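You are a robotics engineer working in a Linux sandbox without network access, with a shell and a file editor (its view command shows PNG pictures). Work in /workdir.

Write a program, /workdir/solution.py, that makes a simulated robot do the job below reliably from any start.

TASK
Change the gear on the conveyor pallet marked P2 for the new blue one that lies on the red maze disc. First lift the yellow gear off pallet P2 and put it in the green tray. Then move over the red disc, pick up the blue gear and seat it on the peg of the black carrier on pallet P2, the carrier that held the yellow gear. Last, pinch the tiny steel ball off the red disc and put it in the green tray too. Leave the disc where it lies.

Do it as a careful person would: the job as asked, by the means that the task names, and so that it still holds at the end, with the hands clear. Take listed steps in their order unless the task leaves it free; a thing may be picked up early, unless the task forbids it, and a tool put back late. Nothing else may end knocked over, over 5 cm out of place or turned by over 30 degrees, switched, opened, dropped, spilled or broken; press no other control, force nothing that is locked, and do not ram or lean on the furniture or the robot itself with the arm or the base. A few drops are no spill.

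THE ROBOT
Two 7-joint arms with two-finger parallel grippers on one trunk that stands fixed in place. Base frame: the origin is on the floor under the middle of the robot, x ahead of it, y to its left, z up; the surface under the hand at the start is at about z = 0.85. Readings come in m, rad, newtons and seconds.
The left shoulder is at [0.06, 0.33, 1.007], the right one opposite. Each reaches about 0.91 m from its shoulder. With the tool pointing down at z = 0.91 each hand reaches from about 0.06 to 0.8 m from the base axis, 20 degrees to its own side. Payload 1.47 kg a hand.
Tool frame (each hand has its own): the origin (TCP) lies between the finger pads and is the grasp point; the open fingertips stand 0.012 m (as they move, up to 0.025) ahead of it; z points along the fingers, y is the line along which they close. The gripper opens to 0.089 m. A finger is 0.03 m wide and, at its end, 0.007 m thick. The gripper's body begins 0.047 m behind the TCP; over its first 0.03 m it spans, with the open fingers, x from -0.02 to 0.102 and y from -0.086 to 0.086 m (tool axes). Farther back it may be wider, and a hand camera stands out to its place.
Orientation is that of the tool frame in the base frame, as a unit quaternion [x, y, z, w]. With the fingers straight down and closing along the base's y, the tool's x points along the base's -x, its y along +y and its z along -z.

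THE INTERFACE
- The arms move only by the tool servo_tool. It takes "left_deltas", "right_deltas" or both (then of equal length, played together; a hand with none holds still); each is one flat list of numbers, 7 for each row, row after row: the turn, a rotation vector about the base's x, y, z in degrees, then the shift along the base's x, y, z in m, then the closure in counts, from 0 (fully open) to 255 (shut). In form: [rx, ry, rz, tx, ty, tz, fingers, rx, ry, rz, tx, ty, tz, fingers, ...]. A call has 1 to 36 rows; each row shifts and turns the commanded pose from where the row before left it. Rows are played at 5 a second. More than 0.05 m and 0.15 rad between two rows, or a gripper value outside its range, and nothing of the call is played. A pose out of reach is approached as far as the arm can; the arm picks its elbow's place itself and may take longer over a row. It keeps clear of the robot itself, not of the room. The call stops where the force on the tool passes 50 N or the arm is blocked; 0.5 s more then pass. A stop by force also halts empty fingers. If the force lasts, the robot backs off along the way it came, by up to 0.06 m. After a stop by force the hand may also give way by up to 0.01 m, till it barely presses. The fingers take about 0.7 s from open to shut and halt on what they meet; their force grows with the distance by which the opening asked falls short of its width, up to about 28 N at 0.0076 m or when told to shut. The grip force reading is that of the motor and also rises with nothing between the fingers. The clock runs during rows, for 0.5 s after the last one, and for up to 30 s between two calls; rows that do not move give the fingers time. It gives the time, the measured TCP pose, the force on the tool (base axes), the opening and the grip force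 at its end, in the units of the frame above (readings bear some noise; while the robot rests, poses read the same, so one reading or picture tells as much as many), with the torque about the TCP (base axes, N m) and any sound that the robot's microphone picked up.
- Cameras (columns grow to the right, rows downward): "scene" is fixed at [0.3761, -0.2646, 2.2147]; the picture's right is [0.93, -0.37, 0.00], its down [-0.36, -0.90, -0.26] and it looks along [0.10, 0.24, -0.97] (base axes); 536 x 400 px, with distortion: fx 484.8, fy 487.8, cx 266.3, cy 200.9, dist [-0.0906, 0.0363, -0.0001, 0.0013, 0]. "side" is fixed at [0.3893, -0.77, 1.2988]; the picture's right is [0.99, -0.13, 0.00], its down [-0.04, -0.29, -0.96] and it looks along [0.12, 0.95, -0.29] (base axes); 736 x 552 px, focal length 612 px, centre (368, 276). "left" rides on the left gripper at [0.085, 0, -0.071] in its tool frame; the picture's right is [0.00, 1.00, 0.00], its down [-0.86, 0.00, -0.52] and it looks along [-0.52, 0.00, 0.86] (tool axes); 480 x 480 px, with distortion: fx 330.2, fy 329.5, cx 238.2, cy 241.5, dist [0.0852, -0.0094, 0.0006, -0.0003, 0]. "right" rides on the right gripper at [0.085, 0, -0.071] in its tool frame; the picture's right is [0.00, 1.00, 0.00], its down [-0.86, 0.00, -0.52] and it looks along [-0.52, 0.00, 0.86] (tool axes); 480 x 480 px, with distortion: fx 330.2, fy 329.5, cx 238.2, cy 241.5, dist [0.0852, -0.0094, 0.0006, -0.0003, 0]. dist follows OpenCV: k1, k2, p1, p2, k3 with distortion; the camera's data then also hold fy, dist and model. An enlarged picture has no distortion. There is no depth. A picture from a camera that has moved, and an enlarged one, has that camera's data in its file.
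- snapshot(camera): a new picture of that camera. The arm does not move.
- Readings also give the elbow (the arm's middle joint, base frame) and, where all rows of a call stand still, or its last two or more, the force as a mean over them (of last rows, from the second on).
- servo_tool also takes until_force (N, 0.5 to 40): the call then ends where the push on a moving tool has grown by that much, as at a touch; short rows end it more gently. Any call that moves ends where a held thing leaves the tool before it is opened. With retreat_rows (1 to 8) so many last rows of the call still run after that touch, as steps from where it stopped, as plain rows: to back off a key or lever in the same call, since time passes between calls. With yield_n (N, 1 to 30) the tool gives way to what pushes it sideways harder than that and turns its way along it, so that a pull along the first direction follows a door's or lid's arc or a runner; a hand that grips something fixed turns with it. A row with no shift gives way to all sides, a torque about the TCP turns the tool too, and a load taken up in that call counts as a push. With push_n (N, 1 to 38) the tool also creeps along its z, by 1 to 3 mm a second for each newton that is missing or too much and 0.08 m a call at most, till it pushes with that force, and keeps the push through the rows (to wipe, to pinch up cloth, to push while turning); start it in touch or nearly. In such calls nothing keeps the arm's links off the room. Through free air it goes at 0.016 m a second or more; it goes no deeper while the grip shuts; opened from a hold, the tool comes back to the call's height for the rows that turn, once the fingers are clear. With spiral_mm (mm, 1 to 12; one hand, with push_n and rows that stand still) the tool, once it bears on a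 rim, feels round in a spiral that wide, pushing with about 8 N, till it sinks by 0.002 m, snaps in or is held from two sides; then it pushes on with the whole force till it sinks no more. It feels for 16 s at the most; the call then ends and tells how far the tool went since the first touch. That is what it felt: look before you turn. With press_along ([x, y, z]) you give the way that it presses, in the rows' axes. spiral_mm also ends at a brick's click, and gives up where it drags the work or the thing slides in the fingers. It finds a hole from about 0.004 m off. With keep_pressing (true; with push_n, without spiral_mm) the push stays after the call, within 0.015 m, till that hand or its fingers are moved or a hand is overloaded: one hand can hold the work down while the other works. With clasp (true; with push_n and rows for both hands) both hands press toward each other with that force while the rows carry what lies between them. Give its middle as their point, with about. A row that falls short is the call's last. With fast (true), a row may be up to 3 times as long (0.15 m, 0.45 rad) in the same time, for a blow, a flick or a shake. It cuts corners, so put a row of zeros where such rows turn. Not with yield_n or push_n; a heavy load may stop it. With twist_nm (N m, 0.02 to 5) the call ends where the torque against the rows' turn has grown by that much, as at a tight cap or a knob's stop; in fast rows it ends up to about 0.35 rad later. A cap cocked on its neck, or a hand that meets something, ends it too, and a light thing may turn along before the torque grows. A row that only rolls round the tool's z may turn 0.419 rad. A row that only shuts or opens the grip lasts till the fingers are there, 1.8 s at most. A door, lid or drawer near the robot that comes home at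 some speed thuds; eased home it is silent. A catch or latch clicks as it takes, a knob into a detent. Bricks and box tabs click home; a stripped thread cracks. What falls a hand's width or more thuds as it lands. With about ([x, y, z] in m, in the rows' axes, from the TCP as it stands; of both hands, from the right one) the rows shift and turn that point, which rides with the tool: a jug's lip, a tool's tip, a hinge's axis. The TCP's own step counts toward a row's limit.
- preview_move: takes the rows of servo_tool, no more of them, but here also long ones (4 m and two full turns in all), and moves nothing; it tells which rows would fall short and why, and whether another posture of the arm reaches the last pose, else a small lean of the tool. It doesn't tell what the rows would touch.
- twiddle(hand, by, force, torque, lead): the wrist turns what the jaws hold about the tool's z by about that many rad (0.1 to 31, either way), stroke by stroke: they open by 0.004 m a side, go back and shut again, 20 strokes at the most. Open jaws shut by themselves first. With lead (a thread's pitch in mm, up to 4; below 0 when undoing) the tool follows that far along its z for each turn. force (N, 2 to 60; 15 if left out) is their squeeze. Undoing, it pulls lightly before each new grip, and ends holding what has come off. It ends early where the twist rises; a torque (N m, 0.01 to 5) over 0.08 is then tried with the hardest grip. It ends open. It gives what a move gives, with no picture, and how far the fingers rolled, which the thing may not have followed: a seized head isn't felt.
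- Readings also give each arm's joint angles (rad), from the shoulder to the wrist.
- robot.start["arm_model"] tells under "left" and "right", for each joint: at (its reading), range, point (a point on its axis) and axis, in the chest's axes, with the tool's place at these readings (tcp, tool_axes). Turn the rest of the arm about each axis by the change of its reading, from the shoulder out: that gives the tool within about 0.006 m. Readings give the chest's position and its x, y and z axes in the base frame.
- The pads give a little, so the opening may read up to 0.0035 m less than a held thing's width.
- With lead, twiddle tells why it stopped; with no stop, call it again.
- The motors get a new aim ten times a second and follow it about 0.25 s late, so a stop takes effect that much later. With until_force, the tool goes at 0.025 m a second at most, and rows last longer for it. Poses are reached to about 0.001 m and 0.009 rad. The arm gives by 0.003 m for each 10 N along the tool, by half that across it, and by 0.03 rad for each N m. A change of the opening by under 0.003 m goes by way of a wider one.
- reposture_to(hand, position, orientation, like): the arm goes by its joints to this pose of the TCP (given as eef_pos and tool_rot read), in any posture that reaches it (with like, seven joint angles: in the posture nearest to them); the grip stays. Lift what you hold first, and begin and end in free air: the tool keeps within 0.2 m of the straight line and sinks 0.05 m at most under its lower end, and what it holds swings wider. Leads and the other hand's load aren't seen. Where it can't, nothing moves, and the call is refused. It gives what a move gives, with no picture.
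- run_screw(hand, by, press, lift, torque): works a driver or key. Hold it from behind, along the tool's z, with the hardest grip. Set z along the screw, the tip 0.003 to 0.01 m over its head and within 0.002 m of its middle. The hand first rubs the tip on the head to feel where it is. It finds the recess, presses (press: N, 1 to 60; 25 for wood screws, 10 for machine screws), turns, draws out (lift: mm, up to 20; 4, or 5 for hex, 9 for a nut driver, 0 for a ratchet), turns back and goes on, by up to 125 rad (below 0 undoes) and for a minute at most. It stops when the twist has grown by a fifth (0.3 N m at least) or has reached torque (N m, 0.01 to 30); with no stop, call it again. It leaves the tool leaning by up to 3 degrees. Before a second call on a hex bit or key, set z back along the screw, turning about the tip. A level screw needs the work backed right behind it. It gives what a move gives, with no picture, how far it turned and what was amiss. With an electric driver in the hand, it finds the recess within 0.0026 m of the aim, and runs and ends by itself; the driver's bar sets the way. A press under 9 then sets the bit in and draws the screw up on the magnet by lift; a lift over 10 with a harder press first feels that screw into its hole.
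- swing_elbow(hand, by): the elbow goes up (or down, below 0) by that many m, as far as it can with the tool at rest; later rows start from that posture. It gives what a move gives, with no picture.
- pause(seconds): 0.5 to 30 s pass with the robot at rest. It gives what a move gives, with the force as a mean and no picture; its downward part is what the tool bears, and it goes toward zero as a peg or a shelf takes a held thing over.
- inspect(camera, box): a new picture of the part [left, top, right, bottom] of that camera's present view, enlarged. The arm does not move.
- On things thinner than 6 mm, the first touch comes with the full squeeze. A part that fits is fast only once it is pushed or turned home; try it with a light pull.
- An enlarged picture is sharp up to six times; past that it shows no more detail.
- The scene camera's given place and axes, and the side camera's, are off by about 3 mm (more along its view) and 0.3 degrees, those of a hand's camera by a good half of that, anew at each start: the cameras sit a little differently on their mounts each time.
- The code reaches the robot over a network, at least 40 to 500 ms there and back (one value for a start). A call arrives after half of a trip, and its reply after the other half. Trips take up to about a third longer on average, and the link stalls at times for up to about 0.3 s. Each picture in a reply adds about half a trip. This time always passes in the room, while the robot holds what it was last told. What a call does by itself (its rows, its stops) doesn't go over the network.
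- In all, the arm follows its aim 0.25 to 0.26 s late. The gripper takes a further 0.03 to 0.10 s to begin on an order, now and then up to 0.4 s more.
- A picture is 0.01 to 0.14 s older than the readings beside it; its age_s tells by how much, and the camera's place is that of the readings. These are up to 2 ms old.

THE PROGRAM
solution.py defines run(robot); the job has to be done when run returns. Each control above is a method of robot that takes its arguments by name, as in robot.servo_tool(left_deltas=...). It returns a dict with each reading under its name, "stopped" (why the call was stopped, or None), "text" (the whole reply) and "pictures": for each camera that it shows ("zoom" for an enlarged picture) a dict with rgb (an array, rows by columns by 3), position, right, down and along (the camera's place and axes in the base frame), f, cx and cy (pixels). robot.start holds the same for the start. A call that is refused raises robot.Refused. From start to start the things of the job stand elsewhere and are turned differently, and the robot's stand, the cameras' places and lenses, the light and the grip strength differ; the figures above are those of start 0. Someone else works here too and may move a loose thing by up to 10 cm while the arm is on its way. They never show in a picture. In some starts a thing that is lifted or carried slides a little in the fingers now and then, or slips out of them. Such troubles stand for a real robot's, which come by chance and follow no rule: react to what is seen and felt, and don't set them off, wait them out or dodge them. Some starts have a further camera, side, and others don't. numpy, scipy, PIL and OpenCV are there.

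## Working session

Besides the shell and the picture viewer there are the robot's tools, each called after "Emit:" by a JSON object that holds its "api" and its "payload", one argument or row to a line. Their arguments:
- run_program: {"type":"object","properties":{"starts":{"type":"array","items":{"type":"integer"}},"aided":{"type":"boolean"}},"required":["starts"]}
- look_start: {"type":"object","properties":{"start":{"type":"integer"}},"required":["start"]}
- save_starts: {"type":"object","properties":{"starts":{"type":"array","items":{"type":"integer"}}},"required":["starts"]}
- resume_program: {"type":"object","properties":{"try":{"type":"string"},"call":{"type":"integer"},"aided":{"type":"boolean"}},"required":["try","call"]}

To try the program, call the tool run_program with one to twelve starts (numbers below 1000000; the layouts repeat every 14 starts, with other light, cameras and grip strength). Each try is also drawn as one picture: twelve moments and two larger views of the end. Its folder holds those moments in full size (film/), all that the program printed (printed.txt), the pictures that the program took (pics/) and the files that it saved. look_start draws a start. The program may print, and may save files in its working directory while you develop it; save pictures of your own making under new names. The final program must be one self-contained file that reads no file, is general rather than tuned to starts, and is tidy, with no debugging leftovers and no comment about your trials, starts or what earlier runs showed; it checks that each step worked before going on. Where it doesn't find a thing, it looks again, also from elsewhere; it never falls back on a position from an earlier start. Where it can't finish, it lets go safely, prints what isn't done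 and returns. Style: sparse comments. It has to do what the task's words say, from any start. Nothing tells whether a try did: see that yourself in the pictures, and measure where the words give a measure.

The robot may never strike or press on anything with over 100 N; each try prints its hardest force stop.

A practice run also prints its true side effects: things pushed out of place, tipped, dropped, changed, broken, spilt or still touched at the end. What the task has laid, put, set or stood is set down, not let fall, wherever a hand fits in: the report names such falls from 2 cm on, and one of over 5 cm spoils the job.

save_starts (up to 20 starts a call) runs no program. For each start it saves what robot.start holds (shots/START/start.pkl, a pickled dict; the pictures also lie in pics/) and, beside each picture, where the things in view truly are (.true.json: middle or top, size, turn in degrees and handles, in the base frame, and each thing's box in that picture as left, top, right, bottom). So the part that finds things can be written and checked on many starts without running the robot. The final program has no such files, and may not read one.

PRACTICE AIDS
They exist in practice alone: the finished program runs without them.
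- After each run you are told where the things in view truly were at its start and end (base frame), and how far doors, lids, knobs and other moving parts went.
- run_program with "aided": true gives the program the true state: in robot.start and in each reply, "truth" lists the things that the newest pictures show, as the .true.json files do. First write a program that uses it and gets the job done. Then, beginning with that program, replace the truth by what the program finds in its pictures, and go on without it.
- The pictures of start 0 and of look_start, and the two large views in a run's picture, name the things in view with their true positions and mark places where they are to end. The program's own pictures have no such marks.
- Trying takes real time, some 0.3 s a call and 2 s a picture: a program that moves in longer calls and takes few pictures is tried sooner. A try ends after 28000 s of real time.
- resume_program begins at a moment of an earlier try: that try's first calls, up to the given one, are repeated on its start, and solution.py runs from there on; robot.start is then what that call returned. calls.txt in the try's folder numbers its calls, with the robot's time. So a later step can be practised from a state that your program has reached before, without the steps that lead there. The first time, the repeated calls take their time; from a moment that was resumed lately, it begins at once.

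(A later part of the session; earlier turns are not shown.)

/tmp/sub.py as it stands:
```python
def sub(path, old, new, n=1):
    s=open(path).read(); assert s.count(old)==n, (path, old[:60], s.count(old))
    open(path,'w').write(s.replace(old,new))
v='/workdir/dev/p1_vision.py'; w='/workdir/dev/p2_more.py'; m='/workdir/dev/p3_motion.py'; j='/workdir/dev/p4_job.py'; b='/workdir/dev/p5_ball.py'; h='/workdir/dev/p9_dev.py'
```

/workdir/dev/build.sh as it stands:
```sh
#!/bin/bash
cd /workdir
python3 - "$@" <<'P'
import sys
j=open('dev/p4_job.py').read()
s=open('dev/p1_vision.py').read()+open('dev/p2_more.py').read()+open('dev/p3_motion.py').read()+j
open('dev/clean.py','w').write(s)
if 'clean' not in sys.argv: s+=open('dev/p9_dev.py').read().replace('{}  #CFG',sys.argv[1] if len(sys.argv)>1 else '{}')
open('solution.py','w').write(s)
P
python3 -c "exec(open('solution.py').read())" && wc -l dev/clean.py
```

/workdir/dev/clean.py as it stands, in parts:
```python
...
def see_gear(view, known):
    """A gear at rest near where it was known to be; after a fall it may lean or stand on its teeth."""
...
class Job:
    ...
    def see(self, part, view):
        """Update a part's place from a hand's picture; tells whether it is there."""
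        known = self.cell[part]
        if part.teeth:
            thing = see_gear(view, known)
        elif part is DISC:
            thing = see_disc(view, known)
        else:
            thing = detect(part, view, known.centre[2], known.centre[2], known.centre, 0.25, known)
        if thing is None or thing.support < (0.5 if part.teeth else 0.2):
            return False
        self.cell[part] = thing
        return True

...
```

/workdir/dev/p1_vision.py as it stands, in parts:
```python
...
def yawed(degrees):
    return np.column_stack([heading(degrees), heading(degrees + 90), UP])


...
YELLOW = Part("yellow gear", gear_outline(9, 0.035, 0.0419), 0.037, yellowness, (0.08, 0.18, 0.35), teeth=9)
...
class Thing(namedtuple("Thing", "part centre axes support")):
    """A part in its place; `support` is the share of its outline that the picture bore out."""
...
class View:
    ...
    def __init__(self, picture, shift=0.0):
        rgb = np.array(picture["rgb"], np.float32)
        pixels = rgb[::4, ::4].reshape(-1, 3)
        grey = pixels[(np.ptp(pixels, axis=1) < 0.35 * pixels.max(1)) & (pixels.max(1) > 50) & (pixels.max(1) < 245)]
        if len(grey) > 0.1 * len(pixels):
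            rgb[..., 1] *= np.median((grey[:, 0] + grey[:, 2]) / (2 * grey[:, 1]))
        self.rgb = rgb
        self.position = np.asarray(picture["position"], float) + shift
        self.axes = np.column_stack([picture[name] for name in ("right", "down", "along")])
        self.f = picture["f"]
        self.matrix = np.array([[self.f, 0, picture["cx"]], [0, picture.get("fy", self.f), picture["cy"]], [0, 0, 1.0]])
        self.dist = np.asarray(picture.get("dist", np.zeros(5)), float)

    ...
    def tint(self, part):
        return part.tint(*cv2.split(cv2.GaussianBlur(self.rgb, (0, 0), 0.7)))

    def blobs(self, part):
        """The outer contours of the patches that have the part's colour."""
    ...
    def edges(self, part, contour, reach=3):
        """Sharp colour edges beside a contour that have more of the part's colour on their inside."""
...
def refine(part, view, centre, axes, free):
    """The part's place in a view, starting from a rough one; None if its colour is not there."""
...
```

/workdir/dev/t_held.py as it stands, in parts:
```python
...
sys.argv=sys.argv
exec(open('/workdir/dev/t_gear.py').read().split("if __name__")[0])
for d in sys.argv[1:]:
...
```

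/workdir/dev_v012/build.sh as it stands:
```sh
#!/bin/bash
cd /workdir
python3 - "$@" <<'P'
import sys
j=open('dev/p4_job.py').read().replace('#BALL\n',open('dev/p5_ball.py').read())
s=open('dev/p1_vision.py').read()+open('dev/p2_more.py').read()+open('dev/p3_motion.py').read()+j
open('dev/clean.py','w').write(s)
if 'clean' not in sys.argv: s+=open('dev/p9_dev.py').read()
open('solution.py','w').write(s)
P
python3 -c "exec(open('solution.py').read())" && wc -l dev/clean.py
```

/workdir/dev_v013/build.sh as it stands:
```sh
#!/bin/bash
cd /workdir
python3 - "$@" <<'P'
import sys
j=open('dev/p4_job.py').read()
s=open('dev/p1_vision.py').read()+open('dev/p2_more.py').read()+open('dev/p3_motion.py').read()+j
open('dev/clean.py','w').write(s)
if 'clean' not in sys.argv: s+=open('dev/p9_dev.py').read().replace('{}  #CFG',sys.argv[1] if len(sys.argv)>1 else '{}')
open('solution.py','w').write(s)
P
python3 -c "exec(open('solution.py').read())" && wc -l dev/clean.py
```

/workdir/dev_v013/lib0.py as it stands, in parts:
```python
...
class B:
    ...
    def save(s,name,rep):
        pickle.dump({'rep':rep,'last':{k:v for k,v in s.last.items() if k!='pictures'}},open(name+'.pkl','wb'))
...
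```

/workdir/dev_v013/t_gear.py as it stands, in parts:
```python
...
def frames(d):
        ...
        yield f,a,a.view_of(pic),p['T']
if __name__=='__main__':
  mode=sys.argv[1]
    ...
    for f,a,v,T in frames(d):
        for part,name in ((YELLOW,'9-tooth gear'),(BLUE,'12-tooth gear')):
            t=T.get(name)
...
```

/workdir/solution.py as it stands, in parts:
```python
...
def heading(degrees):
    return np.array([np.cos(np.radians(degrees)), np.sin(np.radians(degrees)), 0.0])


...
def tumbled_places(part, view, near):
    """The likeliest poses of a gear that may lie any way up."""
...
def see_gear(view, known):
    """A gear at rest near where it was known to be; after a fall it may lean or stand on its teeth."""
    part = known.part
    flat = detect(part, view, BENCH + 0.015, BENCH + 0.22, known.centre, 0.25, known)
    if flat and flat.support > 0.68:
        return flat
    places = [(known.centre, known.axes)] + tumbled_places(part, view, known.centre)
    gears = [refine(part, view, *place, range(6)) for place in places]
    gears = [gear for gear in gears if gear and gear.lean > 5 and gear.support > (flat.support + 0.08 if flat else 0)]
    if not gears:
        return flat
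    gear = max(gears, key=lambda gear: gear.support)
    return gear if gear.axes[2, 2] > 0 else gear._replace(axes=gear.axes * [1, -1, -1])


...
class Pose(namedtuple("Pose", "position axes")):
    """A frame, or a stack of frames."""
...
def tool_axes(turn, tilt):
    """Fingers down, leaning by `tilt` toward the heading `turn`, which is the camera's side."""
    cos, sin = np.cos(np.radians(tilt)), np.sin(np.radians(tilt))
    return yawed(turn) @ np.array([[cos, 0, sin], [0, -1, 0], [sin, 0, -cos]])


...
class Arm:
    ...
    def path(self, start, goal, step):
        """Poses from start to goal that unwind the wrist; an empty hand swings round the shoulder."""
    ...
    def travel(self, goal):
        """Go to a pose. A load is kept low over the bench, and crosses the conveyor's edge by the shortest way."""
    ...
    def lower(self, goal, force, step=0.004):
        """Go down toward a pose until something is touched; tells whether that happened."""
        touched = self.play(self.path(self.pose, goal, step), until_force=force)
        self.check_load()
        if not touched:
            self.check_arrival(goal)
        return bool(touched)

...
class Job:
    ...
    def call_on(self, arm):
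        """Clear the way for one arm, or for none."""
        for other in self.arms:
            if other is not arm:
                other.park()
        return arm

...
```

```bash
cd /workdir; cat > /tmp/d.py <<'E'
exec(open('/workdir/dev/t_gear.py').read().split("if __name__")[0])
from PIL import Image
F={f[-7:-4]:(a,v,T,f) for f,a,v,T in frames('runs/015_start28')}
a,v,T,f=F['p12']; c=np.array(T['9-tooth gear']['centre']); print(T['9-tooth gear'])
k=Thing(YELLOW,np.array([.506,.199,.872]),yawed(36),0)
g=refine(YELLOW,v,k.centre,k.axes,(0,1,2,5)); print(g and (g.centre-c,g.yaw,g.support))
g=see_gear(v,k); print(g and (g.centre-c,g.yaw,g.support))
im=np.clip(v.rgb,0,255).astype(np.uint8).copy(); t=np.clip(v.tint(YELLOW)*255+100,0,255).astype(np.uint8)
im=cv2.resize(im,None,fx=2,fy=2); 
for b in v.blobs(YELLOW):
    for p in v.edges(YELLOW,b): cv2.circle(im,tuple(int(x) for x in p*2+.5),1,(255,0,255),-1)
Image.fromarray(np.hstack([im[200:900,150:850],np.dstack([cv2.resize(t,None,fx=2,fy=2)]*3)[200:900,150:850]])).save('/tmp/a.png')
E
python3 /tmp/d.py
```

```text
{'name': '9-tooth gear', 'centre': [0.506, 0.197, 0.872], 'size': [0.083, 0.084, 0.037], 'yaw': -84.0, 'tilt': 0, 'foot_top_z': [0.854, 0.891]}
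(array([-0.00073719,  0.00090635,  0.00164554]), np.float64(36.24906081429903), np.float64(0.3836589698046181))
(array([-0.00073162,  0.00093144,  0.00167601]), np.float64(-163.73833982590102), np.float64(0.39501779359430605))
```

View /tmp/a.png

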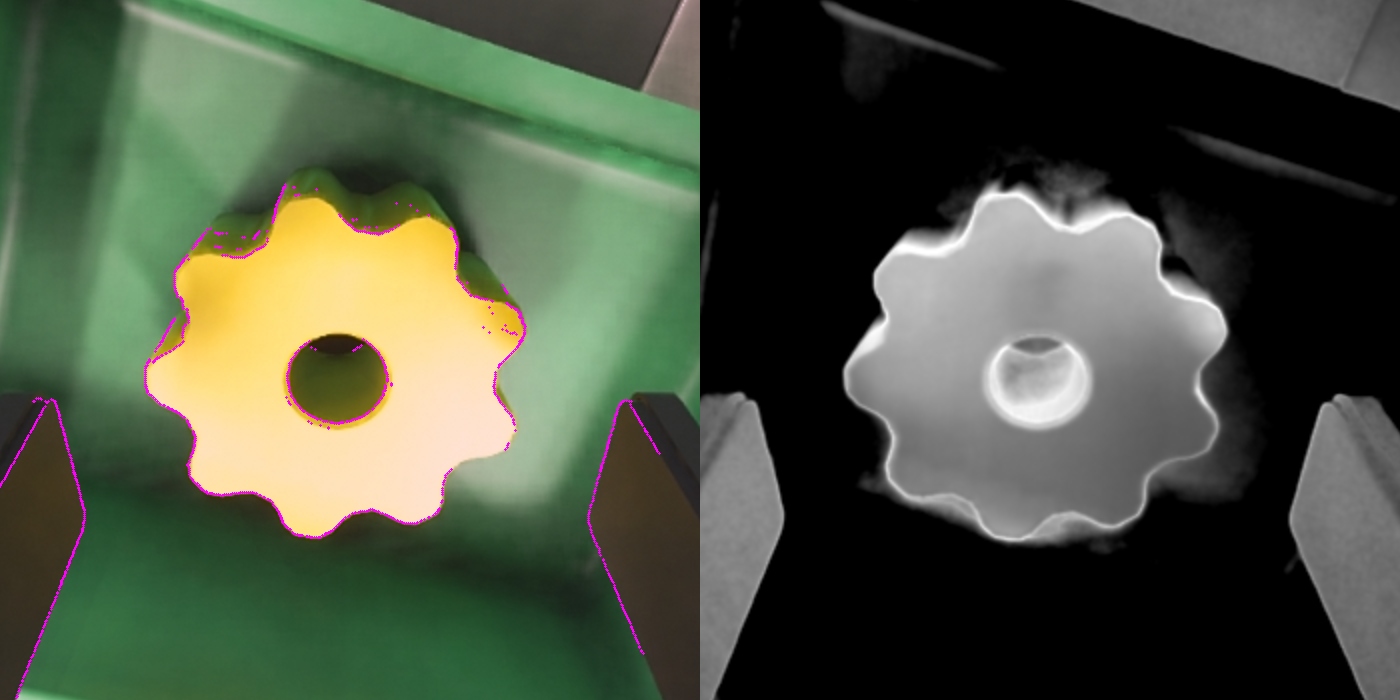

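```bash
cd /workdir; cat > /tmp/e.py <<'E'
exec(open('/tmp/sub.py').read())
sub(v,"rgb[..., 1] *= np.median((grey[:, 0] + grey[:, 2]) / (2 * grey[:, 1]))","rgb[..., 1] *= np.clip(np.median((grey[:, 0] + grey[:, 2]) / (2 * grey[:, 1])), 0.97, 1.04)")
sub(j,'''        if thing is None or thing.support < (0.5 if part.teeth else 0.2):
            return False
''','''        if thing is None:
            return False
        as_known = np.linalg.norm(thing.centre - known.centre) < 0.005
        if thing.support < (0.2 if not part.teeth else 0.35 if as_known else 0.5):
            return False
''')
E
python3 /tmp/e.py; dev/build.sh; python3 /tmp/d.py; python3 dev/t_gear.py flat runs/015_* runs/014_start2[5-9] | cut -c1-150;  python3 dev/t_gear.py tilted runs/015_* runs/014_start{25,27,32} runs/012_start{4,20} | cut -c1-150
```

```text
1324 dev/clean.py
{'name': '9-tooth gear', 'centre': [0.506, 0.197, 0.872], 'size': [0.083, 0.084, 0.037], 'yaw': -84.0, 'tilt': 0, 'foot_top_z': [0.854, 0.891]}
(array([-0.00072193,  0.00079656,  0.00146149]), np.float64(76.26940514082433), np.float64(0.5811051693404634))
(array([-0.00072222,  0.0008086 ,  0.00148064]), np.float64(116.27559707555358), np.float64(0.5971479500891266))
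ns/015_start28/p12.pkl y tilt 0 yaw -84.0 -> err [-0.7  0.8  1.5] lean 0 dir 0 sup 0.60 16.1s
ns/015_start36/p28.pkl b tilt 0 yaw -90.0 -> err [0.5 0.5 0.6] lean 0 dir 0 sup 0.69 0.9s
ns/015_start36/p29.pkl b tilt 0 yaw -90.0 -> err [0.4 0.6 0.6] lean 0 dir 0 sup 0.67 10.0s
ns/015_start36/p33.pkl b tilt 0 yaw -118.0 -> err [1.1 0.8 3.8] lean 0 dir 0 sup 0.36 6.6s
ns/014_start26/p03.pkl y tilt 0 yaw -73.0 -> err [-1.3  1.4  0.5] lean 0 dir 0 sup 0.46 4.5s
ns/014_start26/p14.pkl b tilt 0 yaw -89.0 -> err [0.  0.3 1.5] lean 0 dir 0 sup 0.48 8.0s
ns/014_start28/p20.pkl b tilt 0 yaw -81.0 -> err [ 0.3  0.1 32.6] lean 0 dir 0 sup 0.16 2.5s
ns/015_start28/p41.pkl b tilt 90 yaw -45.0 -> err [1.  0.5 1.7] lean 90 dir 45 sup 0.92 5.2s
ns/015_start28/p43.pkl b tilt 90 yaw -45.0 -> err [ 1.9 -1.8  2.7] lean 90 dir -135 sup 0.93 6.0s
ns/015_start28/p45.pkl b tilt 90 yaw -45.0 -> err [ 1.8 -2.3  2.7] lean 90 dir -135 sup 0.90 6.2s
ns/015_start28/p47.pkl b tilt 90 yaw -45.0 -> err [ 1.6 -2.1  2.9] lean 90 dir -135 sup 0.89 5.8s
ns/015_start28/p49.pkl b tilt 90 yaw -45.0 -> err [ 1.7 -2.1  2.5] lean 90 dir -135 sup 0.90 7.5s
ns/015_start28/p51.pkl b tilt 90 yaw -45.0 -> err [ 1.8 -2.1  2.8] lean 90 dir -135 sup 0.90 8.1s
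ns/015_start28/p52.pkl b tilt 90 yaw -45.0 -> err [3.4 3.4 0.3] lean 76 dir -126 sup 0.29 16.2s
ns/015_start29/p29.pkl b tilt 90 yaw -135.0 -> err [-1.1  0.   1.4] lean 90 dir 135 sup 0.83 7.7s
ns/015_start29/p31.pkl b tilt 90 yaw -135.0 -> err [-1.  -0.2  1.1] lean 90 dir -45 sup 0.88 7.6s
ns/015_start29/p37.pkl b tilt 90 yaw -135.0 -> err [-0.8  0.2  2. ] lean 87 dir -45 sup 0.75 6.7s
ns/015_start29/p39.pkl b tilt 90 yaw -135.0 -> err [-0.9  0.4  2.2] lean 88 dir -45 sup 0.79 7.0s
ns/015_start29/p40.pkl b tilt 90 yaw -135.0 -> err [ 2.1 -3.1  1.6] lean 79 dir 127 sup 0.36 9.5s
ns/015_start29/p41.pkl b tilt 90 yaw -135.0 -> err [-2.3  0.3 -1.8] lean 54 dir -12 sup 0.36 10.0s
ns/014_start25/p07.pkl y tilt 169 yaw 44.0 -> err [ 1.  -0.8 -0. ] lean 12 dir 178 sup 0.92 11.3s
ns/014_start25/p08.pkl y tilt 169 yaw 44.0 -> err [ 0.9 -0.4  0.7] lean 12 dir 177 sup 0.91 5.5s
ns/014_start25/p09.pkl y tilt 169 yaw 44.0 -> err [ 0.8 -0.1  0.9] lean 12 dir 180 sup 0.91 6.9s
ns/014_start25/p10.pkl y tilt 169 yaw 44.0 -> err [ 1.1 -0.5  0.9] lean 12 dir 177 sup 0.88 5.4s
ns/014_start25/p11.pkl y tilt 169 yaw 44.0 -> err [ 0.9 -0.5  0.7] lean 12 dir 179 sup 0.89 5.1s
ns/014_start25/p12.pkl y tilt 169 yaw 44.0 -> err [ 1.1 -0.7  0.9] lean 12 dir 178 sup 0.90 4.3s
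ns/014_start25/p13.pkl y tilt 169 yaw 44.0 -> err [ 0.9 -0.3  1. ] lean 12 dir 179 sup 0.90 5.1s
ns/014_start27/p22.pkl b tilt 90 yaw -151.0 -> err [2.9 0.8 2.8] lean 89 dir -61 sup 0.85 7.5s
ns/014_start27/p24.pkl b tilt 90 yaw -151.0 -> err [2.6 1.1 2.2] lean 90 dir 119 sup 0.87 10.6s
ns/014_start27/p26.pkl b tilt 90 yaw -151.0 -> err [2.5 1.1 1.7] lean 90 dir 119 sup 0.86 10.4s
ns/014_start32/p07.pkl y tilt 14 yaw -68.0 -> err [0.6 1.2 0. ] lean 13 dir 179 sup 0.94 5.6s
ns/014_start32/p08.pkl y tilt 14 yaw -68.0 -> err [-0.3  1.  -0.5] lean 13 dir -179 sup 0.96 5.8s
ns/014_start32/p09.pkl y tilt 14 yaw -68.0 -> err [-0.2  1.2 -0.9] lean 14 dir -179 sup 0.95 9.6s
ns/014_start32/p10.pkl y tilt 90 yaw -88.0 -> err [-0.9  0.6  0.6] lean 90 dir 2 sup 0.93 5.7s
ns/014_start32/p12.pkl y tilt 90 yaw -88.0 -> err [-1.2  0.7  0.3] lean 90 dir -178 sup 0.98 8.5s
ns/014_start32/p13.pkl y tilt 90 yaw -88.0 -> err [-0.9  0.6  0.4] lean 90 dir 2 sup 0.97 7.3s
ns/014_start32/p14.pkl y tilt 90 yaw -88.0 -> err [-1.1  0.4  0.3] lean 90 dir 2 sup 0.99 7.5s
uns/012_start4/p10.pkl y tilt 90 yaw -8.0 -> err [ 0.9 -4.9  3. ] lean 58 dir -72 sup 0.36 7.2s
uns/012_start4/p12.pkl y tilt 90 yaw -8.0 -> err [0.1 0.3 1.2] lean 90 dir -98 sup 0.95 6.1s
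uns/012_start4/p15.pkl y tilt 90 yaw -8.0 -> err [-0.1  0.3  1.2] lean 90 dir 82 sup 0.96 4.2s
uns/012_start4/p16.pkl y tilt 90 yaw -8.0 -> err [-0.1  0.5  1.3] lean 90 dir 82 sup 0.97 5.7s
uns/012_start4/p18.pkl y tilt 90 yaw -8.0 -> err [0.1 0.2 1.4] lean 90 dir -97 sup 0.96 7.0s
uns/012_start4/p21.pkl y tilt 90 yaw -8.0 -> err [0.3 0.4 1.4] lean 90 dir 83 sup 0.94 4.4s
uns/012_start4/p22.pkl y tilt 90 yaw -8.0 -> err [-0.4  0.4  1.3] lean 90 dir 82 sup 0.96 4.4s
ns/012_start20/p08.pkl y tilt 22 yaw 43.0 -> err [ 0.5 -0.4 -0.5] lean 21 dir 106 sup 0.97 4.9s
ns/012_start20/p10.pkl y tilt 22 yaw 43.0 -> err [ 0.4 -0.6  1.7] lean 21 dir 105 sup 0.97 3.4s
ns/012_start20/p11.pkl y tilt 22 yaw 43.0 -> err [ 0.1 -1.   1.5] lean 21 dir 105 sup 0.98 3.5s
ns/012_start20/p13.pkl y tilt 22 yaw 43.0 -> err [ 0.2 -0.6  1.7] lean 21 dir 105 sup 0.97 5.5s
ns/012_start20/p15.pkl y tilt 22 yaw 43.0 -> err [ 0.2 -0.8  1.5] lean 21 dir 105 sup 0.98 4.6s
ns/012_start20/p16.pkl y tilt 22 yaw 43.0 -> err [ 0.4 -1.   1.6] lean 21 dir 105 sup 0.98 3.5s
ns/012_start20/p18.pkl y tilt 22 yaw 43.0 -> err [ 0.1 -0.9  1.4] lean 21 dir 105 sup 0.99 5.0s
```

```bash
cd /workdir; cat > /tmp/e.py <<'E'
exec(open('/tmp/sub.py').read())
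sub(w,'''    if flat and flat.support > 0.68:
        return flat
    places = [(known.centre, known.axes)] + tumbled_places(part, view, known.centre)
    gears = [refine(part, view, *place, range(6)) for place in places]
''','''    if flat and flat.support > 0.68:
        return flat
    gears = [refine(part, view, known.centre, known.axes, range(6))]
    if not (gears[0] and gears[0].support > 0.6):
        gears += [refine(part, view, *place, range(6)) for place in tumbled_places(part, view, known.centre)]
''')
E
python3 /tmp/e.py; dev/build.sh clean; cat >> solution.py <<'E'

def run(robot):
    job = Job(robot); L, R = job.arms
    job.call_on(None)
    out = open('map.txt', 'w')
    print(L.readings['left_joint angles'], L.readings['left_elbow'], file=out)
    R.travel(Pose(np.array([.36, .15, 1.05]), tool_axes(50, 12)))
    P = R.pose
    for az in (0, 50, 80, 140, -167):
      for z in (.88, .98):
        for ang in (-50, -25, 0):
            ok = []
            for r in (.26, .24, .22, .2, .18, .16):
                p = np.array([.06, .33, z]) + r * heading(ang); A = tool_axes(az, 12)
                rows = []; last = P
                for q in R.path(P, Pose(p, A), .05):
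                    rows += [*Rotation.from_matrix(q.axes @ last.axes.T).as_rotvec(degrees=True), *(q.position - last.position), 0]; last = q
                t = robot.preview_move(right_deltas=[float(x) for x in rows])['text']
                if 'other arm' in t or 'short' in t and 'no row' not in t.lower() and 'all' not in t[:60].lower():
                    print(az, z, ang, r, t[:230].replace('\n', ' '), file=out); break
            else: print(az, z, ang, 'all ok', t[:100].replace('\n', ' '), file=out)
    out.close()
E
```

```text
1325 dev/clean.py
```

Emit:
{"api": "run_program", "payload": {
  "starts": [36],
  "aided": true
}}

```text
start 36: the program ran to its end; ended at 73 s after 167 calls; force stops 0; side effects: none; picture: runs/016_start36/film.png
truly, at the start (base frame, m): 9-tooth gear middle [0.583, -0.194, 1.026], turned -73.0 degrees; good tray top [0.249, 0.232, 0.854], turned 143.0 degrees; 12-tooth gear middle [0.31, -0.11, 0.892], turned -90.0 degrees; carrier top [0.582, -0.193, 1.008], turned -90.0 degrees; steel ball middle [0.217, -0.147, 0.878], turned 112.0 degrees; gear carrier middle [0.582, -0.193, 1.015], turned -90.0 degrees; conveyor pallet middle [0.582, -0.193, 0.995], turned -90.0 degrees; loading stop finger middle [0.557, 0.08, 0.983], slid to -0.0 (shut 0.0, open 0.042); maze disc middle [0.29, -0.11, 0.862], turned -90.0 degrees; conveyor pallet middle [0.583, 0.167, 0.995], turned -90.0 degrees; passed-parts tray middle [0.249, 0.232, 0.885], turned 143.0 degrees
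truly, at the end (base frame, m): 9-tooth gear middle [0.583, -0.194, 1.026], turned -73.0 degrees; good tray top [0.249, 0.232, 0.854], turned 143.0 degrees; 12-tooth gear middle [0.31, -0.11, 0.892], turned -90.0 degrees; carrier top [0.582, -0.193, 1.008], turned -90.0 degrees; steel ball middle [0.217, -0.147, 0.878], turned 112.0 degrees; passed-parts tray middle [0.249, 0.232, 0.885], turned 143.0 degrees; conveyor pallet middle [0.583, 0.167, 0.995], turned -90.0 degrees; maze disc middle [0.29, -0.11, 0.862], turned -90.0 degrees; 10-tooth gear middle [0.21, 0.75, 0.868], turned 90.0 degrees; 14-tooth gear middle [0.325, 0.755, 0.868], turned 85.0 degrees; gear carrier middle [0.582, -0.193, 1.015], turned -90.0 degrees; conveyor pallet middle [0.582, -0.193, 0.995], turned -90.0 degrees
truly, parts that move: loading stop finger slides from 0 (shut) to 42 (open) mm: -0 at the start, -0 to -0 on the way, -0 at the end; start button slides from 0 (shut) to 4 (open) mm: -0 at the start, -0 to -0 on the way, -0 at the end; mode switch turns from 0 (shut) to 90 (open) degrees: 0 at the start, 0 to 0 on the way, 0 at the end; stop button slides from 0 (shut) to 4 (open) mm: -0 at the start, -0 to -0 on the way, -0 at the end
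```

```bash
cd /workdir; cut -c1-190 runs/016_start36/map.txt
```

```text
[-0.518, -0.555, -0.312, 1.803, -0.169, 1.869, 0.209] [-0.0438, 0.288, 1.283]
0 0.88 -50 0.18 right hand would fall short: row 7 (row 7: the arm would meet the other arm; short by 0.027 m and 0.087 rad; no clear posture reaches the last pose from here; it does with th
0 0.88 -25 0.18 right hand would fall short: row 7 (row 7: the arm would meet the other arm; short by 0.019 m and 0.07 rad; no clear posture reaches the last pose from here; it does with the
0 0.88 0 all ok every row is in reach
0 0.98 -50 0.18 right hand would fall short: row 7 (row 7: the arm would meet the other arm; short by 0.018 m and 0.07 rad; no clear posture reaches the last pose from here; it does with the
0 0.98 -25 0.16 right hand would fall short: row 7 (row 7: the arm would meet the other arm; short by 0.007 m and 0.035 rad; no clear posture reaches the last pose from here; it does with th
0 0.98 0 all ok every row is in reach
50 0.88 -50 0.18 right hand would fall short: row 5, 6 (row 5: the arm would meet the other arm; short by 0.027 m and 0.0 rad; no clear posture reaches the last pose from here; it does with 
50 0.88 -25 0.16 right hand would fall short: row 6 (row 6: the arm would meet the other arm; short by 0.018 m and 0.0 rad; no clear posture reaches the last pose from here; it does with the
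50 0.88 0 all ok every row is in reach
50 0.98 -50 0.2 right hand would fall short: row 4 (row 4: the arm would meet the other arm; short by 0.023 m and 0.0 rad; no clear posture reaches the last pose from here; it does with the 
50 0.98 -25 0.16 right hand would fall short: row 5 (row 5: the arm would meet the other arm; short by 0.009 m and 0.0 rad; no clear posture reaches the last pose from here; it does with the
50 0.98 0 all ok every row is in reach
80 0.88 -50 0.16 right hand would fall short: row 5, 6 (row 5: the arm would meet the other arm; short by 0.038 m and 0.07 rad; no clear posture reaches the last pose from here; it does with
80 0.88 -25 0.16 right hand would fall short: row 5, 6 (row 5: the arm would meet the other arm; short by 0.008 m and 0.017 rad; another posture of the arm reaches the last pose)
80 0.88 0 all ok every row is in reach
80 0.98 -50 0.18 right hand would fall short: row 5 (row 5: the arm would meet the other arm; short by 0.034 m and 0.087 rad; no clear posture reaches the last pose from here)
80 0.98 -25 0.18 right hand would fall short: row 4 (row 4: the arm would meet the other arm; short by 0.009 m and 0.017 rad; no clear posture reaches the last pose from here; it does with t
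80 0.98 0 all ok every row is in reach
140 0.88 -50 0.22 right hand would fall short: row 12 (row 12: the arm would meet the other arm; short by 0.008 m and 0.052 rad; no clear posture reaches the last pose from here; it does wit
140 0.88 -25 0.16 right hand would fall short: row 12 (row 12: the arm would meet the other arm; short by 0.015 m and 0.087 rad; no clear posture reaches the last pose from here; it does wit
140 0.88 0 all ok every row is in reach
140 0.98 -50 0.2 right hand would fall short: row 12 (row 12: the arm would meet the other arm; short by 0.009 m and 0.07 rad; no clear posture reaches the last pose from here; it does with 
140 0.98 -25 all ok every row is in reach
140 0.98 0 all ok every row is in reach
-167 0.88 -50 0.18 right hand would fall short: row 16, 17, 18, 19, 20 (row 16: the arm would meet the other arm; short by 0.011 m and 0.122 rad; another posture of the arm reaches the last 
-167 0.88 -25 0.18 right hand would fall short: row 18, 19, 20 (row 18: the arm would meet the other arm; short by 0.005 m and 0.052 rad; no clear posture reaches the last pose from here; it
-167 0.88 0 0.16 right hand would fall short: row 19, 20 (row 19: the arm would meet the other arm; short by 0.007 m and 0.052 rad; no clear posture reaches the last pose from here)
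-167 0.98 -50 0.18 right hand would fall short: row 19, 20 (row 19: the arm would meet the other arm; short by 0.01 m and 0.122 rad; no clear posture reaches the last pose from here; it does
-167 0.98 -25 0.16 right hand would fall short: row 20 (row 20: the arm would meet the other arm; short by 0.007 m and 0.087 rad; no clear posture reaches the last pose from here; it does wi
-167 0.98 0 all ok right hand would fall short: row 19, 20 (row 19: the arm is stretched; short by 0.009 m and 0.087 ra
```

```bash
cd /workdir && ls && ls dev && cat dev/build.sh && wc -l dev/p*.py && cat dev/p1_vision.py
```

```text
dev
dev_v012
dev_v013
pics
runs
shots
solution.py
start0
summ.py
ball_data.py
build.sh
clean.py
lib0.py
mont.py
p1_vision.py
p2_more.py
p3_motion.py
p4_job.py
p9_dev.py
short.sh
t_ball.py
t_cal.py
t_crop.py
t_gear.py
t_hand.py
t_held.py
t_plan.py
t_route.py
t_scene.py
t_side.py
#!/bin/bash
cd /workdir
python3 - "$@" <<'P'
import sys
j=open('dev/p4_job.py').read()
s=open('dev/p1_vision.py').read()+open('dev/p2_more.py').read()+open('dev/p3_motion.py').read()+j
open('dev/clean.py','w').write(s)
if 'clean' not in sys.argv: s+=open('dev/p9_dev.py').read().replace('{}  #CFG',sys.argv[1] if len(sys.argv)>1 else '{}')
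open('solution.py','w').write(s)
P
python3 -c "exec(open('solution.py').read())" && wc -l dev/clean.py
  340 dev/p1_vision.py
  103 dev/p2_more.py
  377 dev/p3_motion.py
  505 dev/p4_job.py
  105 dev/p9_dev.py
 1430 total
"""Swap the yellow gear on pallet P2 for the blue one, then clear the steel ball into the green tray."""
from collections import namedtuple

import cv2
import numpy as np
from scipy.ndimage import map_coordinates
from scipy.optimize import least_squares
from scipy.spatial.transform import Rotation

UP = np.array([0.0, 0.0, 1.0])
BENCH = 0.85
CONVEYOR_ABOVE_BENCH = 0.16
WORKSPACE = ((0.45, 0.05), 0.6)
BALL_RADIUS = 0.004
PEG_RADIUS, PEG_HEIGHT = 0.009, 0.02
PIN_OFFSET, PIN_RADIUS, PIN_HEIGHT = 0.048, 0.005, 0.016
PALLET_HALF_WIDTH, PALLET_HALF_LENGTH, PALLET_GAP = 0.085, 0.105, 0.15
TRACK_BELOW_SEAT = 0.026
BRACKET_REACH, BENCH_BACK, BENCH_FRONT = 0.102, 0.135, 0.4  # from the conveyor's middle
TRAY_FLOOR, TRAY_WALL = 0.004, 0.008


class Trouble(Exception):
    """A step did not work; it may be tried again."""


def wrap(degrees, period=360.0):
    return (degrees + period / 2) % period - period / 2


def heading(degrees):
    return np.array([np.cos(np.radians(degrees)), np.sin(np.radians(degrees)), 0.0])


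def azimuth(vector):
    return np.degrees(np.arctan2(vector[1], vector[0]))


def yawed(degrees):
    return np.column_stack([heading(degrees), heading(degrees + 90), UP])


def apart(a, b):
    return float(np.hypot(a[0] - b[0], a[1] - b[1]))


def spread(items, count):
    return items[::max(1, int(np.ceil(len(items) / count)))]


# ---------------------------------------------------------------- the things

class Part:
    """A prism: `outline` is the signed distance to its plan, `tint` how much a pixel has its colour."""

    def __init__(self, name, outline, height, tint, levels, teeth=0):
        self.name, self.outline, self.height = name, outline, height
        self.tint, self.levels, self.teeth = tint, levels, teeth
        turns = np.linspace(0, 2 * np.pi, 216, endpoint=False)
        ways = np.column_stack([np.cos(turns), np.sin(turns)])
        steps = np.arange(0, 0.15, 0.0001)
        reach = steps[(outline(ways[:, :1] * steps, ways[:, 1:] * steps) > 0).argmax(1)]
        self.radius = reach.max()
        self.rims = np.array([np.column_stack([ways * reach[:, None], np.full(len(ways), z)])
                              for z in (-height / 2, height / 2)])


def gear_outline(teeth, root, tip):
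    phase = np.linspace(0, 0.5, 51)
    profile = root + (tip - root) * np.interp(phase, np.linspace(0, 0.5, 6), [1, 0.97, 0.7, 0.27, 0.02, 0])
    flank = 1 / np.hypot(1, np.gradient(profile, phase * 2 * np.pi / teeth) / profile)

    def outline(x, y):
        at = np.abs(wrap(np.arctan2(y, x) * teeth / (2 * np.pi), 1.0))
        return (np.hypot(x, y) - np.interp(at, phase, profile)) * np.interp(at, phase, flank)
    return outline


def box_outline(x, y, half_x, half_y, corner=0.0):
    dx, dy = np.abs(x) - half_x + corner, np.abs(y) - half_y + corner
    return np.hypot(np.maximum(dx, 0), np.maximum(dy, 0)) + np.minimum(np.maximum(dx, dy), 0) - corner


def carrier_outline(x, y):
    return np.minimum(box_outline(x, y, 0.04, 0.0295), box_outline(x, y, 0.062, 0.0155))


def yellowness(r, g, b):
    return (2 * g - r - b - 4 * np.maximum(g - r, 0)) / (r + 25)


def blueness(r, g, b):
    return (b - r) / (b + 25)


def greenness(r, g, b):
    return (g - np.maximum(r, b)) / (g + 25)


def redness(r, g, b):
    return (r - g - np.abs(g - b)) / (r + 25)


def darkness(r, g, b):
    return 1 - g / np.percentile(g, 85)


YELLOW = Part("yellow gear", gear_outline(9, 0.035, 0.0419), 0.037, yellowness, (0.08, 0.18, 0.35), teeth=9)
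BLUE = Part("blue gear", gear_outline(12, 0.0278, 0.0337), 0.037, blueness, (0.12, 0.25, 0.4), teeth=12)
TRAY = Part("green tray", lambda x, y: box_outline(x, y, 0.104, 0.074, 0.015), 0.07, greenness, (0.08, 0.18))
DISC = Part("red disc", lambda x, y: np.hypot(x, y) - 0.1, 0.024, redness, (0.07, 0.25))
BALL = Part("steel ball", lambda x, y: np.hypot(x, y) - BALL_RADIUS, 2 * BALL_RADIUS, None, ())
CARRIER = Part("carrier", carrier_outline, 0.005, darkness, (0.25, 0.45))


class Thing(namedtuple("Thing", "part centre axes support")):
    """A part in its place; `support` is the share of its outline that the picture bore out."""

    @property
    def yaw(self):
        return azimuth(self.axes[:, 0])

    @property
    def lean(self):
        return np.degrees(np.arccos(min(1.0, abs(self.axes[2, 2]))))

    @property
    def half_height(self):
        lean = np.radians(self.lean)
        return self.part.height / 2 * np.cos(lean) + self.part.radius * np.sin(lean)

    @property
    def foot(self):
        return self.centre[2] - self.half_height

    @property
    def top(self):
        return self.centre[2] + self.half_height

    def outside(self, points):
        local = (np.asarray(points) - self.centre) @ self.axes
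        return self.part.outline(local[..., 0], local[..., 1])


# ---------------------------------------------------------------- seeing

class View:
    """A picture, freed of any green cast, with its camera model."""

    def __init__(self, picture, shift=0.0):
        rgb = np.array(picture["rgb"], np.float32)
        pixels = rgb[::4, ::4].reshape(-1, 3)
        grey = pixels[(np.ptp(pixels, axis=1) < 0.35 * pixels.max(1)) & (pixels.max(1) > 50) & (pixels.max(1) < 245)]
        if len(grey) > 0.1 * len(pixels):
            rgb[..., 1] *= np.clip(np.median((grey[:, 0] + grey[:, 2]) / (2 * grey[:, 1])), 0.97, 1.04)
        self.rgb = rgb
        self.position = np.asarray(picture["position"], float) + shift
        self.axes = np.column_stack([picture[name] for name in ("right", "down", "along")])
        self.f = picture["f"]
        self.matrix = np.array([[self.f, 0, picture["cx"]], [0, picture.get("fy", self.f), picture["cy"]], [0, 0, 1.0]])
        self.dist = np.asarray(picture.get("dist", np.zeros(5)), float)

    def project(self, points):
        local = (np.asarray(points) - self.position) @ self.axes
        x, y = local[..., 0] / local[..., 2], local[..., 1] / local[..., 2]
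        k1, k2, p1, p2, k3 = self.dist
        r2 = np.minimum(x * x + y * y, 2.0)
        gain = 1 + r2 * (k1 + r2 * (k2 + r2 * k3))
        bent = np.stack([x * gain + 2 * p1 * x * y + p2 * (r2 + 2 * x * x),
                         y * gain + p1 * (r2 + 2 * y * y) + 2 * p2 * x * y], -1)
        return bent * np.diag(self.matrix)[:2] + self.matrix[:2, 2]

    def rays(self, pixels):
        flat = cv2.undistortPoints(np.asarray(pixels, float).reshape(-1, 1, 2), self.matrix, self.dist)[:, 0]
        rays = np.column_stack([flat, np.ones(len(flat))]) @ self.axes.T
        return rays / np.linalg.norm(rays, axis=1, keepdims=True)

    def on_level(self, pixels, z):
        rays = self.rays(pixels)
        return self.position + rays * ((z - self.position[2]) / np.minimum(rays[:, 2:], -1e-3))

    def scale(self, point):
        """Pixels per metre at a point."""
        return self.f / np.linalg.norm(point - self.position)

    def sees(self, pixels, border=2):
        return np.all((pixels >= border) & (pixels <= np.array(self.rgb.shape[1::-1]) - 1 - border), axis=-1)

    def sample(self, pixels, image=None):
        image = self.rgb if image is None else image
        at = [pixels[..., 1], pixels[..., 0]]
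        return np.stack([map_coordinates(image[..., c], at, order=1, mode="nearest")
                         for c in range(image.shape[2])], -1)

    def tint(self, part):
        return part.tint(*cv2.split(cv2.GaussianBlur(self.rgb, (0, 0), 0.7)))

    def blobs(self, part):
        """The outer contours of the patches that have the part's colour."""
        tint, found = self.tint(part), []
        for level in part.levels:
            mask = cv2.morphologyEx((tint > level).astype(np.uint8), cv2.MORPH_CLOSE, np.ones((3, 3), np.uint8))
            contours, family = cv2.findContours(mask, cv2.RETR_CCOMP, cv2.CHAIN_APPROX_NONE)
            found += [c[:, 0].astype(float) for i, c in enumerate(contours) if len(c) > 30 and family[0, i, 3] < 0]
        return found

    def silhouette(self, part, centre, axes):
        rims = np.clip(self.project(centre + part.rims @ axes.T), -2000, 2000)
        rims = np.round(rims * 16).astype(np.int32)
        mask = np.zeros(self.rgb.shape[:2], np.uint8)
        walls = np.stack([rims[0], rims[1], np.roll(rims[1], 1, 0), np.roll(rims[0], 1, 0)], 1)
        for polygon in [*rims, *walls]:
            cv2.fillPoly(mask, [polygon], 1, shift=4)
        contours = cv2.findContours(mask, cv2.RETR_EXTERNAL, cv2.CHAIN_APPROX_NONE)[0]
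        return max(contours, key=len)[:, 0].astype(float) if contours else np.zeros((0, 2))

    def edges(self, part, contour, reach=3):
        """Sharp colour edges beside a contour that have more of the part's colour on their inside."""
        tangent = np.roll(contour, -3, 0) - np.roll(contour, 3, 0)
        outward = tangent[:, ::-1] * [-1, 1] / (np.linalg.norm(tangent, axis=1, keepdims=True) + 1e-9)
        steps = np.arange(-reach - 1, reach + 1.1, 0.5)
        colours = self.sample(contour[:, None] + steps[:, None] * outward[:, None])
        slope = np.linalg.norm(colours[:, 2:] - colours[:, :-2], axis=2)
        steps, peak = steps[1:-1], slope.max(1)
        at = steps[slope.argmax(1)]
        weight = np.maximum(slope - 0.5 * peak[:, None], 0) * (np.abs(steps - at[:, None]) < 1.6) + 1e-9
        edge = contour + outward * (weight @ steps / weight.sum(1))[:, None]
        tint = self.tint(part)[..., None]
        inner, outer = (self.sample(edge + 2 * side * outward, tint)[:, 0] for side in (-1, 1))
        sharp = (peak > np.maximum(8, 2.5 * slope.min(1))) & (np.abs(at) < reach)
        return edge[sharp & (inner - outer > 0.4 * part.levels[0]) & self.sees(contour, 4)]


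def graze(part, centre, axes, origin, rays):
    """By how far each ray misses the part: 0 on its silhouette."""
    start, way = (origin - centre) @ axes, rays @ axes
    if part.teeth and np.abs(way[:, 2]).min() < 0.6:
        points = start + (np.linspace(-1.1, 1.1, 61)[:, None] * part.radius - way @ start)[..., None] * way
        return np.maximum(part.outline(points[..., 0], points[..., 1]), np.abs(points[..., 2]) - part.height / 2).min(0)
    points = start + ((np.linspace(-0.5, 0.5, 9)[:, None] * part.height - start[2]) / way[:, 2])[..., None] * way
    return part.outline(points[..., 0], points[..., 1]).min(0)


def fit(part, view, edge, centre, axes, free, softness):
    """Fit the part's silhouette to edge pixels; `free` picks from shifts x, y, z and turns about its own axes."""
    rays, scale = view.rays(spread(edge, 300)), view.scale(centre)

    def place(values):
        change = np.zeros(6)
        change[list(free)] = values
        return centre + change[:3], axes @ Rotation.from_rotvec(change[3:] / part.radius).as_matrix()

    solved = least_squares(lambda values: graze(part, *place(values), view.position, rays) * scale,
                           np.zeros(len(free)), loss="cauchy", f_scale=softness, x_scale=0.001, max_nfev=25)
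    return place(solved.x)


def refine(part, view, centre, axes, free):
    """The part's place in a view, starting from a rough one; None if its colour is not there."""
    size = part.radius * view.scale(centre)
    edge = np.vstack([view.edges(part, contour) for contour in view.blobs(part)] + [np.zeros((0, 2))])
    if len(edge):
        edge = edge[np.abs(graze(part, centre, axes, view.position, view.rays(edge))) < 0.35 * min(part.radius, 0.06)]
    if len(edge) < 15:
        return None
    if part.teeth:
        rays = view.rays(spread(edge, 150))
        starts = [fit(part, view, spread(edge, 100), centre, axes @ yawed(turn), (0, 1, 5), max(1.0, 0.04 * size))
                  for turn in np.arange(3) * 120.0 / part.teeth]
        centre, axes = min(starts, key=lambda s: np.minimum(abs(graze(part, *s, view.position, rays)), 0.003).sum())
    centre, axes = fit(part, view, edge, centre, axes, free, max(1.0, 0.02 * size))
    for reach in (max(2, min(5, size / 15)), 2):
        contour = view.silhouette(part, centre, axes)
        edge = view.edges(part, contour, reach) if len(contour) > 30 else []
        if len(edge) < 15:
            return None
        centre, axes = fit(part, view, edge, centre, axes, free, 0.6)
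    contour = view.silhouette(part, centre, axes).astype(np.float32)
    if len(contour) < 30:
        return None
    miss = np.abs([cv2.pointPolygonTest(contour, point, True) for point in edge.tolist()])
    return Thing(part, centre, axes, np.sum(miss < max(0.9, 0.011 * size)) / len(contour))


def rough_places(part, view, lowest, highest):
    """Where patches of the part's colour and size lie, for a middle between two heights."""
    places = []
    for contour in view.blobs(part):
        (x, y), radius = cv2.minEnclosingCircle(contour.astype(np.float32))
        ray = view.rays([[x, y]])[0]
        size = np.arccos(np.clip(view.rays(contour) @ ray, -1, 1)).max()
        z = np.clip(view.position[2] + ray[2] * part.radius / np.sin(size), lowest, highest)
        centre = view.on_level([[x, y]], z)[0]
        if not 0.6 < size * np.linalg.norm(centre - view.position) / part.radius < 1.45:
            continue
        rim = view.on_level(contour, z + part.height / 2)
        middle, sides, turn = cv2.minAreaRect((rim[:, :2] * 1000).astype(np.float32))
        if not part.teeth:
            centre = np.array([middle[0] / 1000, middle[1] / 1000, z])
        if all(apart(centre, other) > 0.1 * part.radius for other, _ in places):
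            places.append((centre, yawed(turn + 90 * (sides[0] < sides[1]))))
    return places


def detect(part, view, lowest, highest, near=None, within=np.inf, guess=None):
    """The best-fitting flat-lying part in a view, or None."""
    places = [] if guess is None else [(guess.centre, yawed(guess.yaw))]
    places += [place for place in rough_places(part, view, lowest, highest)
               if near is None or apart(place[0], near) < within]
    best = None
    for centre, axes in places:
        close_up = part.radius * view.scale(centre) > 35 and highest > lowest
        thing = refine(part, view, centre, axes, (0, 1, 2, 5) if close_up else (0, 1, 5))
        if thing and (best is None or thing.support > best.support):
            best = thing
        if best and best.support > 0.8:
            break
    return best


def carrier_direction(view, seat):
    """The heading of the carrier's dark ears, which stand out from under a gear on it."""
    turns = np.radians(np.arange(0, 360, 3.0))
    ring = np.stack([np.cos(turns), np.sin(turns), 0 * turns], -1)
    bright = view.sample(view.project(seat + np.linspace(0.052, 0.06, 5)[:, None, None] * ring)).max(-1)
    dark = np.maximum(0.7 * np.percentile(bright, 70) - bright, 0).sum(0)
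    return np.degrees(np.angle(dark @ np.exp(2j * turns))) / 2


def fingertip_errors(view, position, axes, width):
    """How far along the closing axis each open fingertip appears from where it is; nan if it is not clear."""
    shifts = np.arange(-0.007, 0.00701, 0.0001)
    found = []
    for side in (-1, 1):
        tip = np.array([[x, side * (width / 2 + 0.001), 0.012] for x in np.linspace(-0.009, 0.009, 15)])
        pixels = view.project(position + (tip + shifts[:, None, None] * [0, 1, 0]) @ axes.T)
        shade = np.log(view.sample(pixels).mean(-1) + 20)
        step = side * np.median(shade[:-6] - shade[6:], axis=1)
        found.append(shifts[3 + step.argmax()] if step.max() > 0.15 else np.nan)
    return found
```

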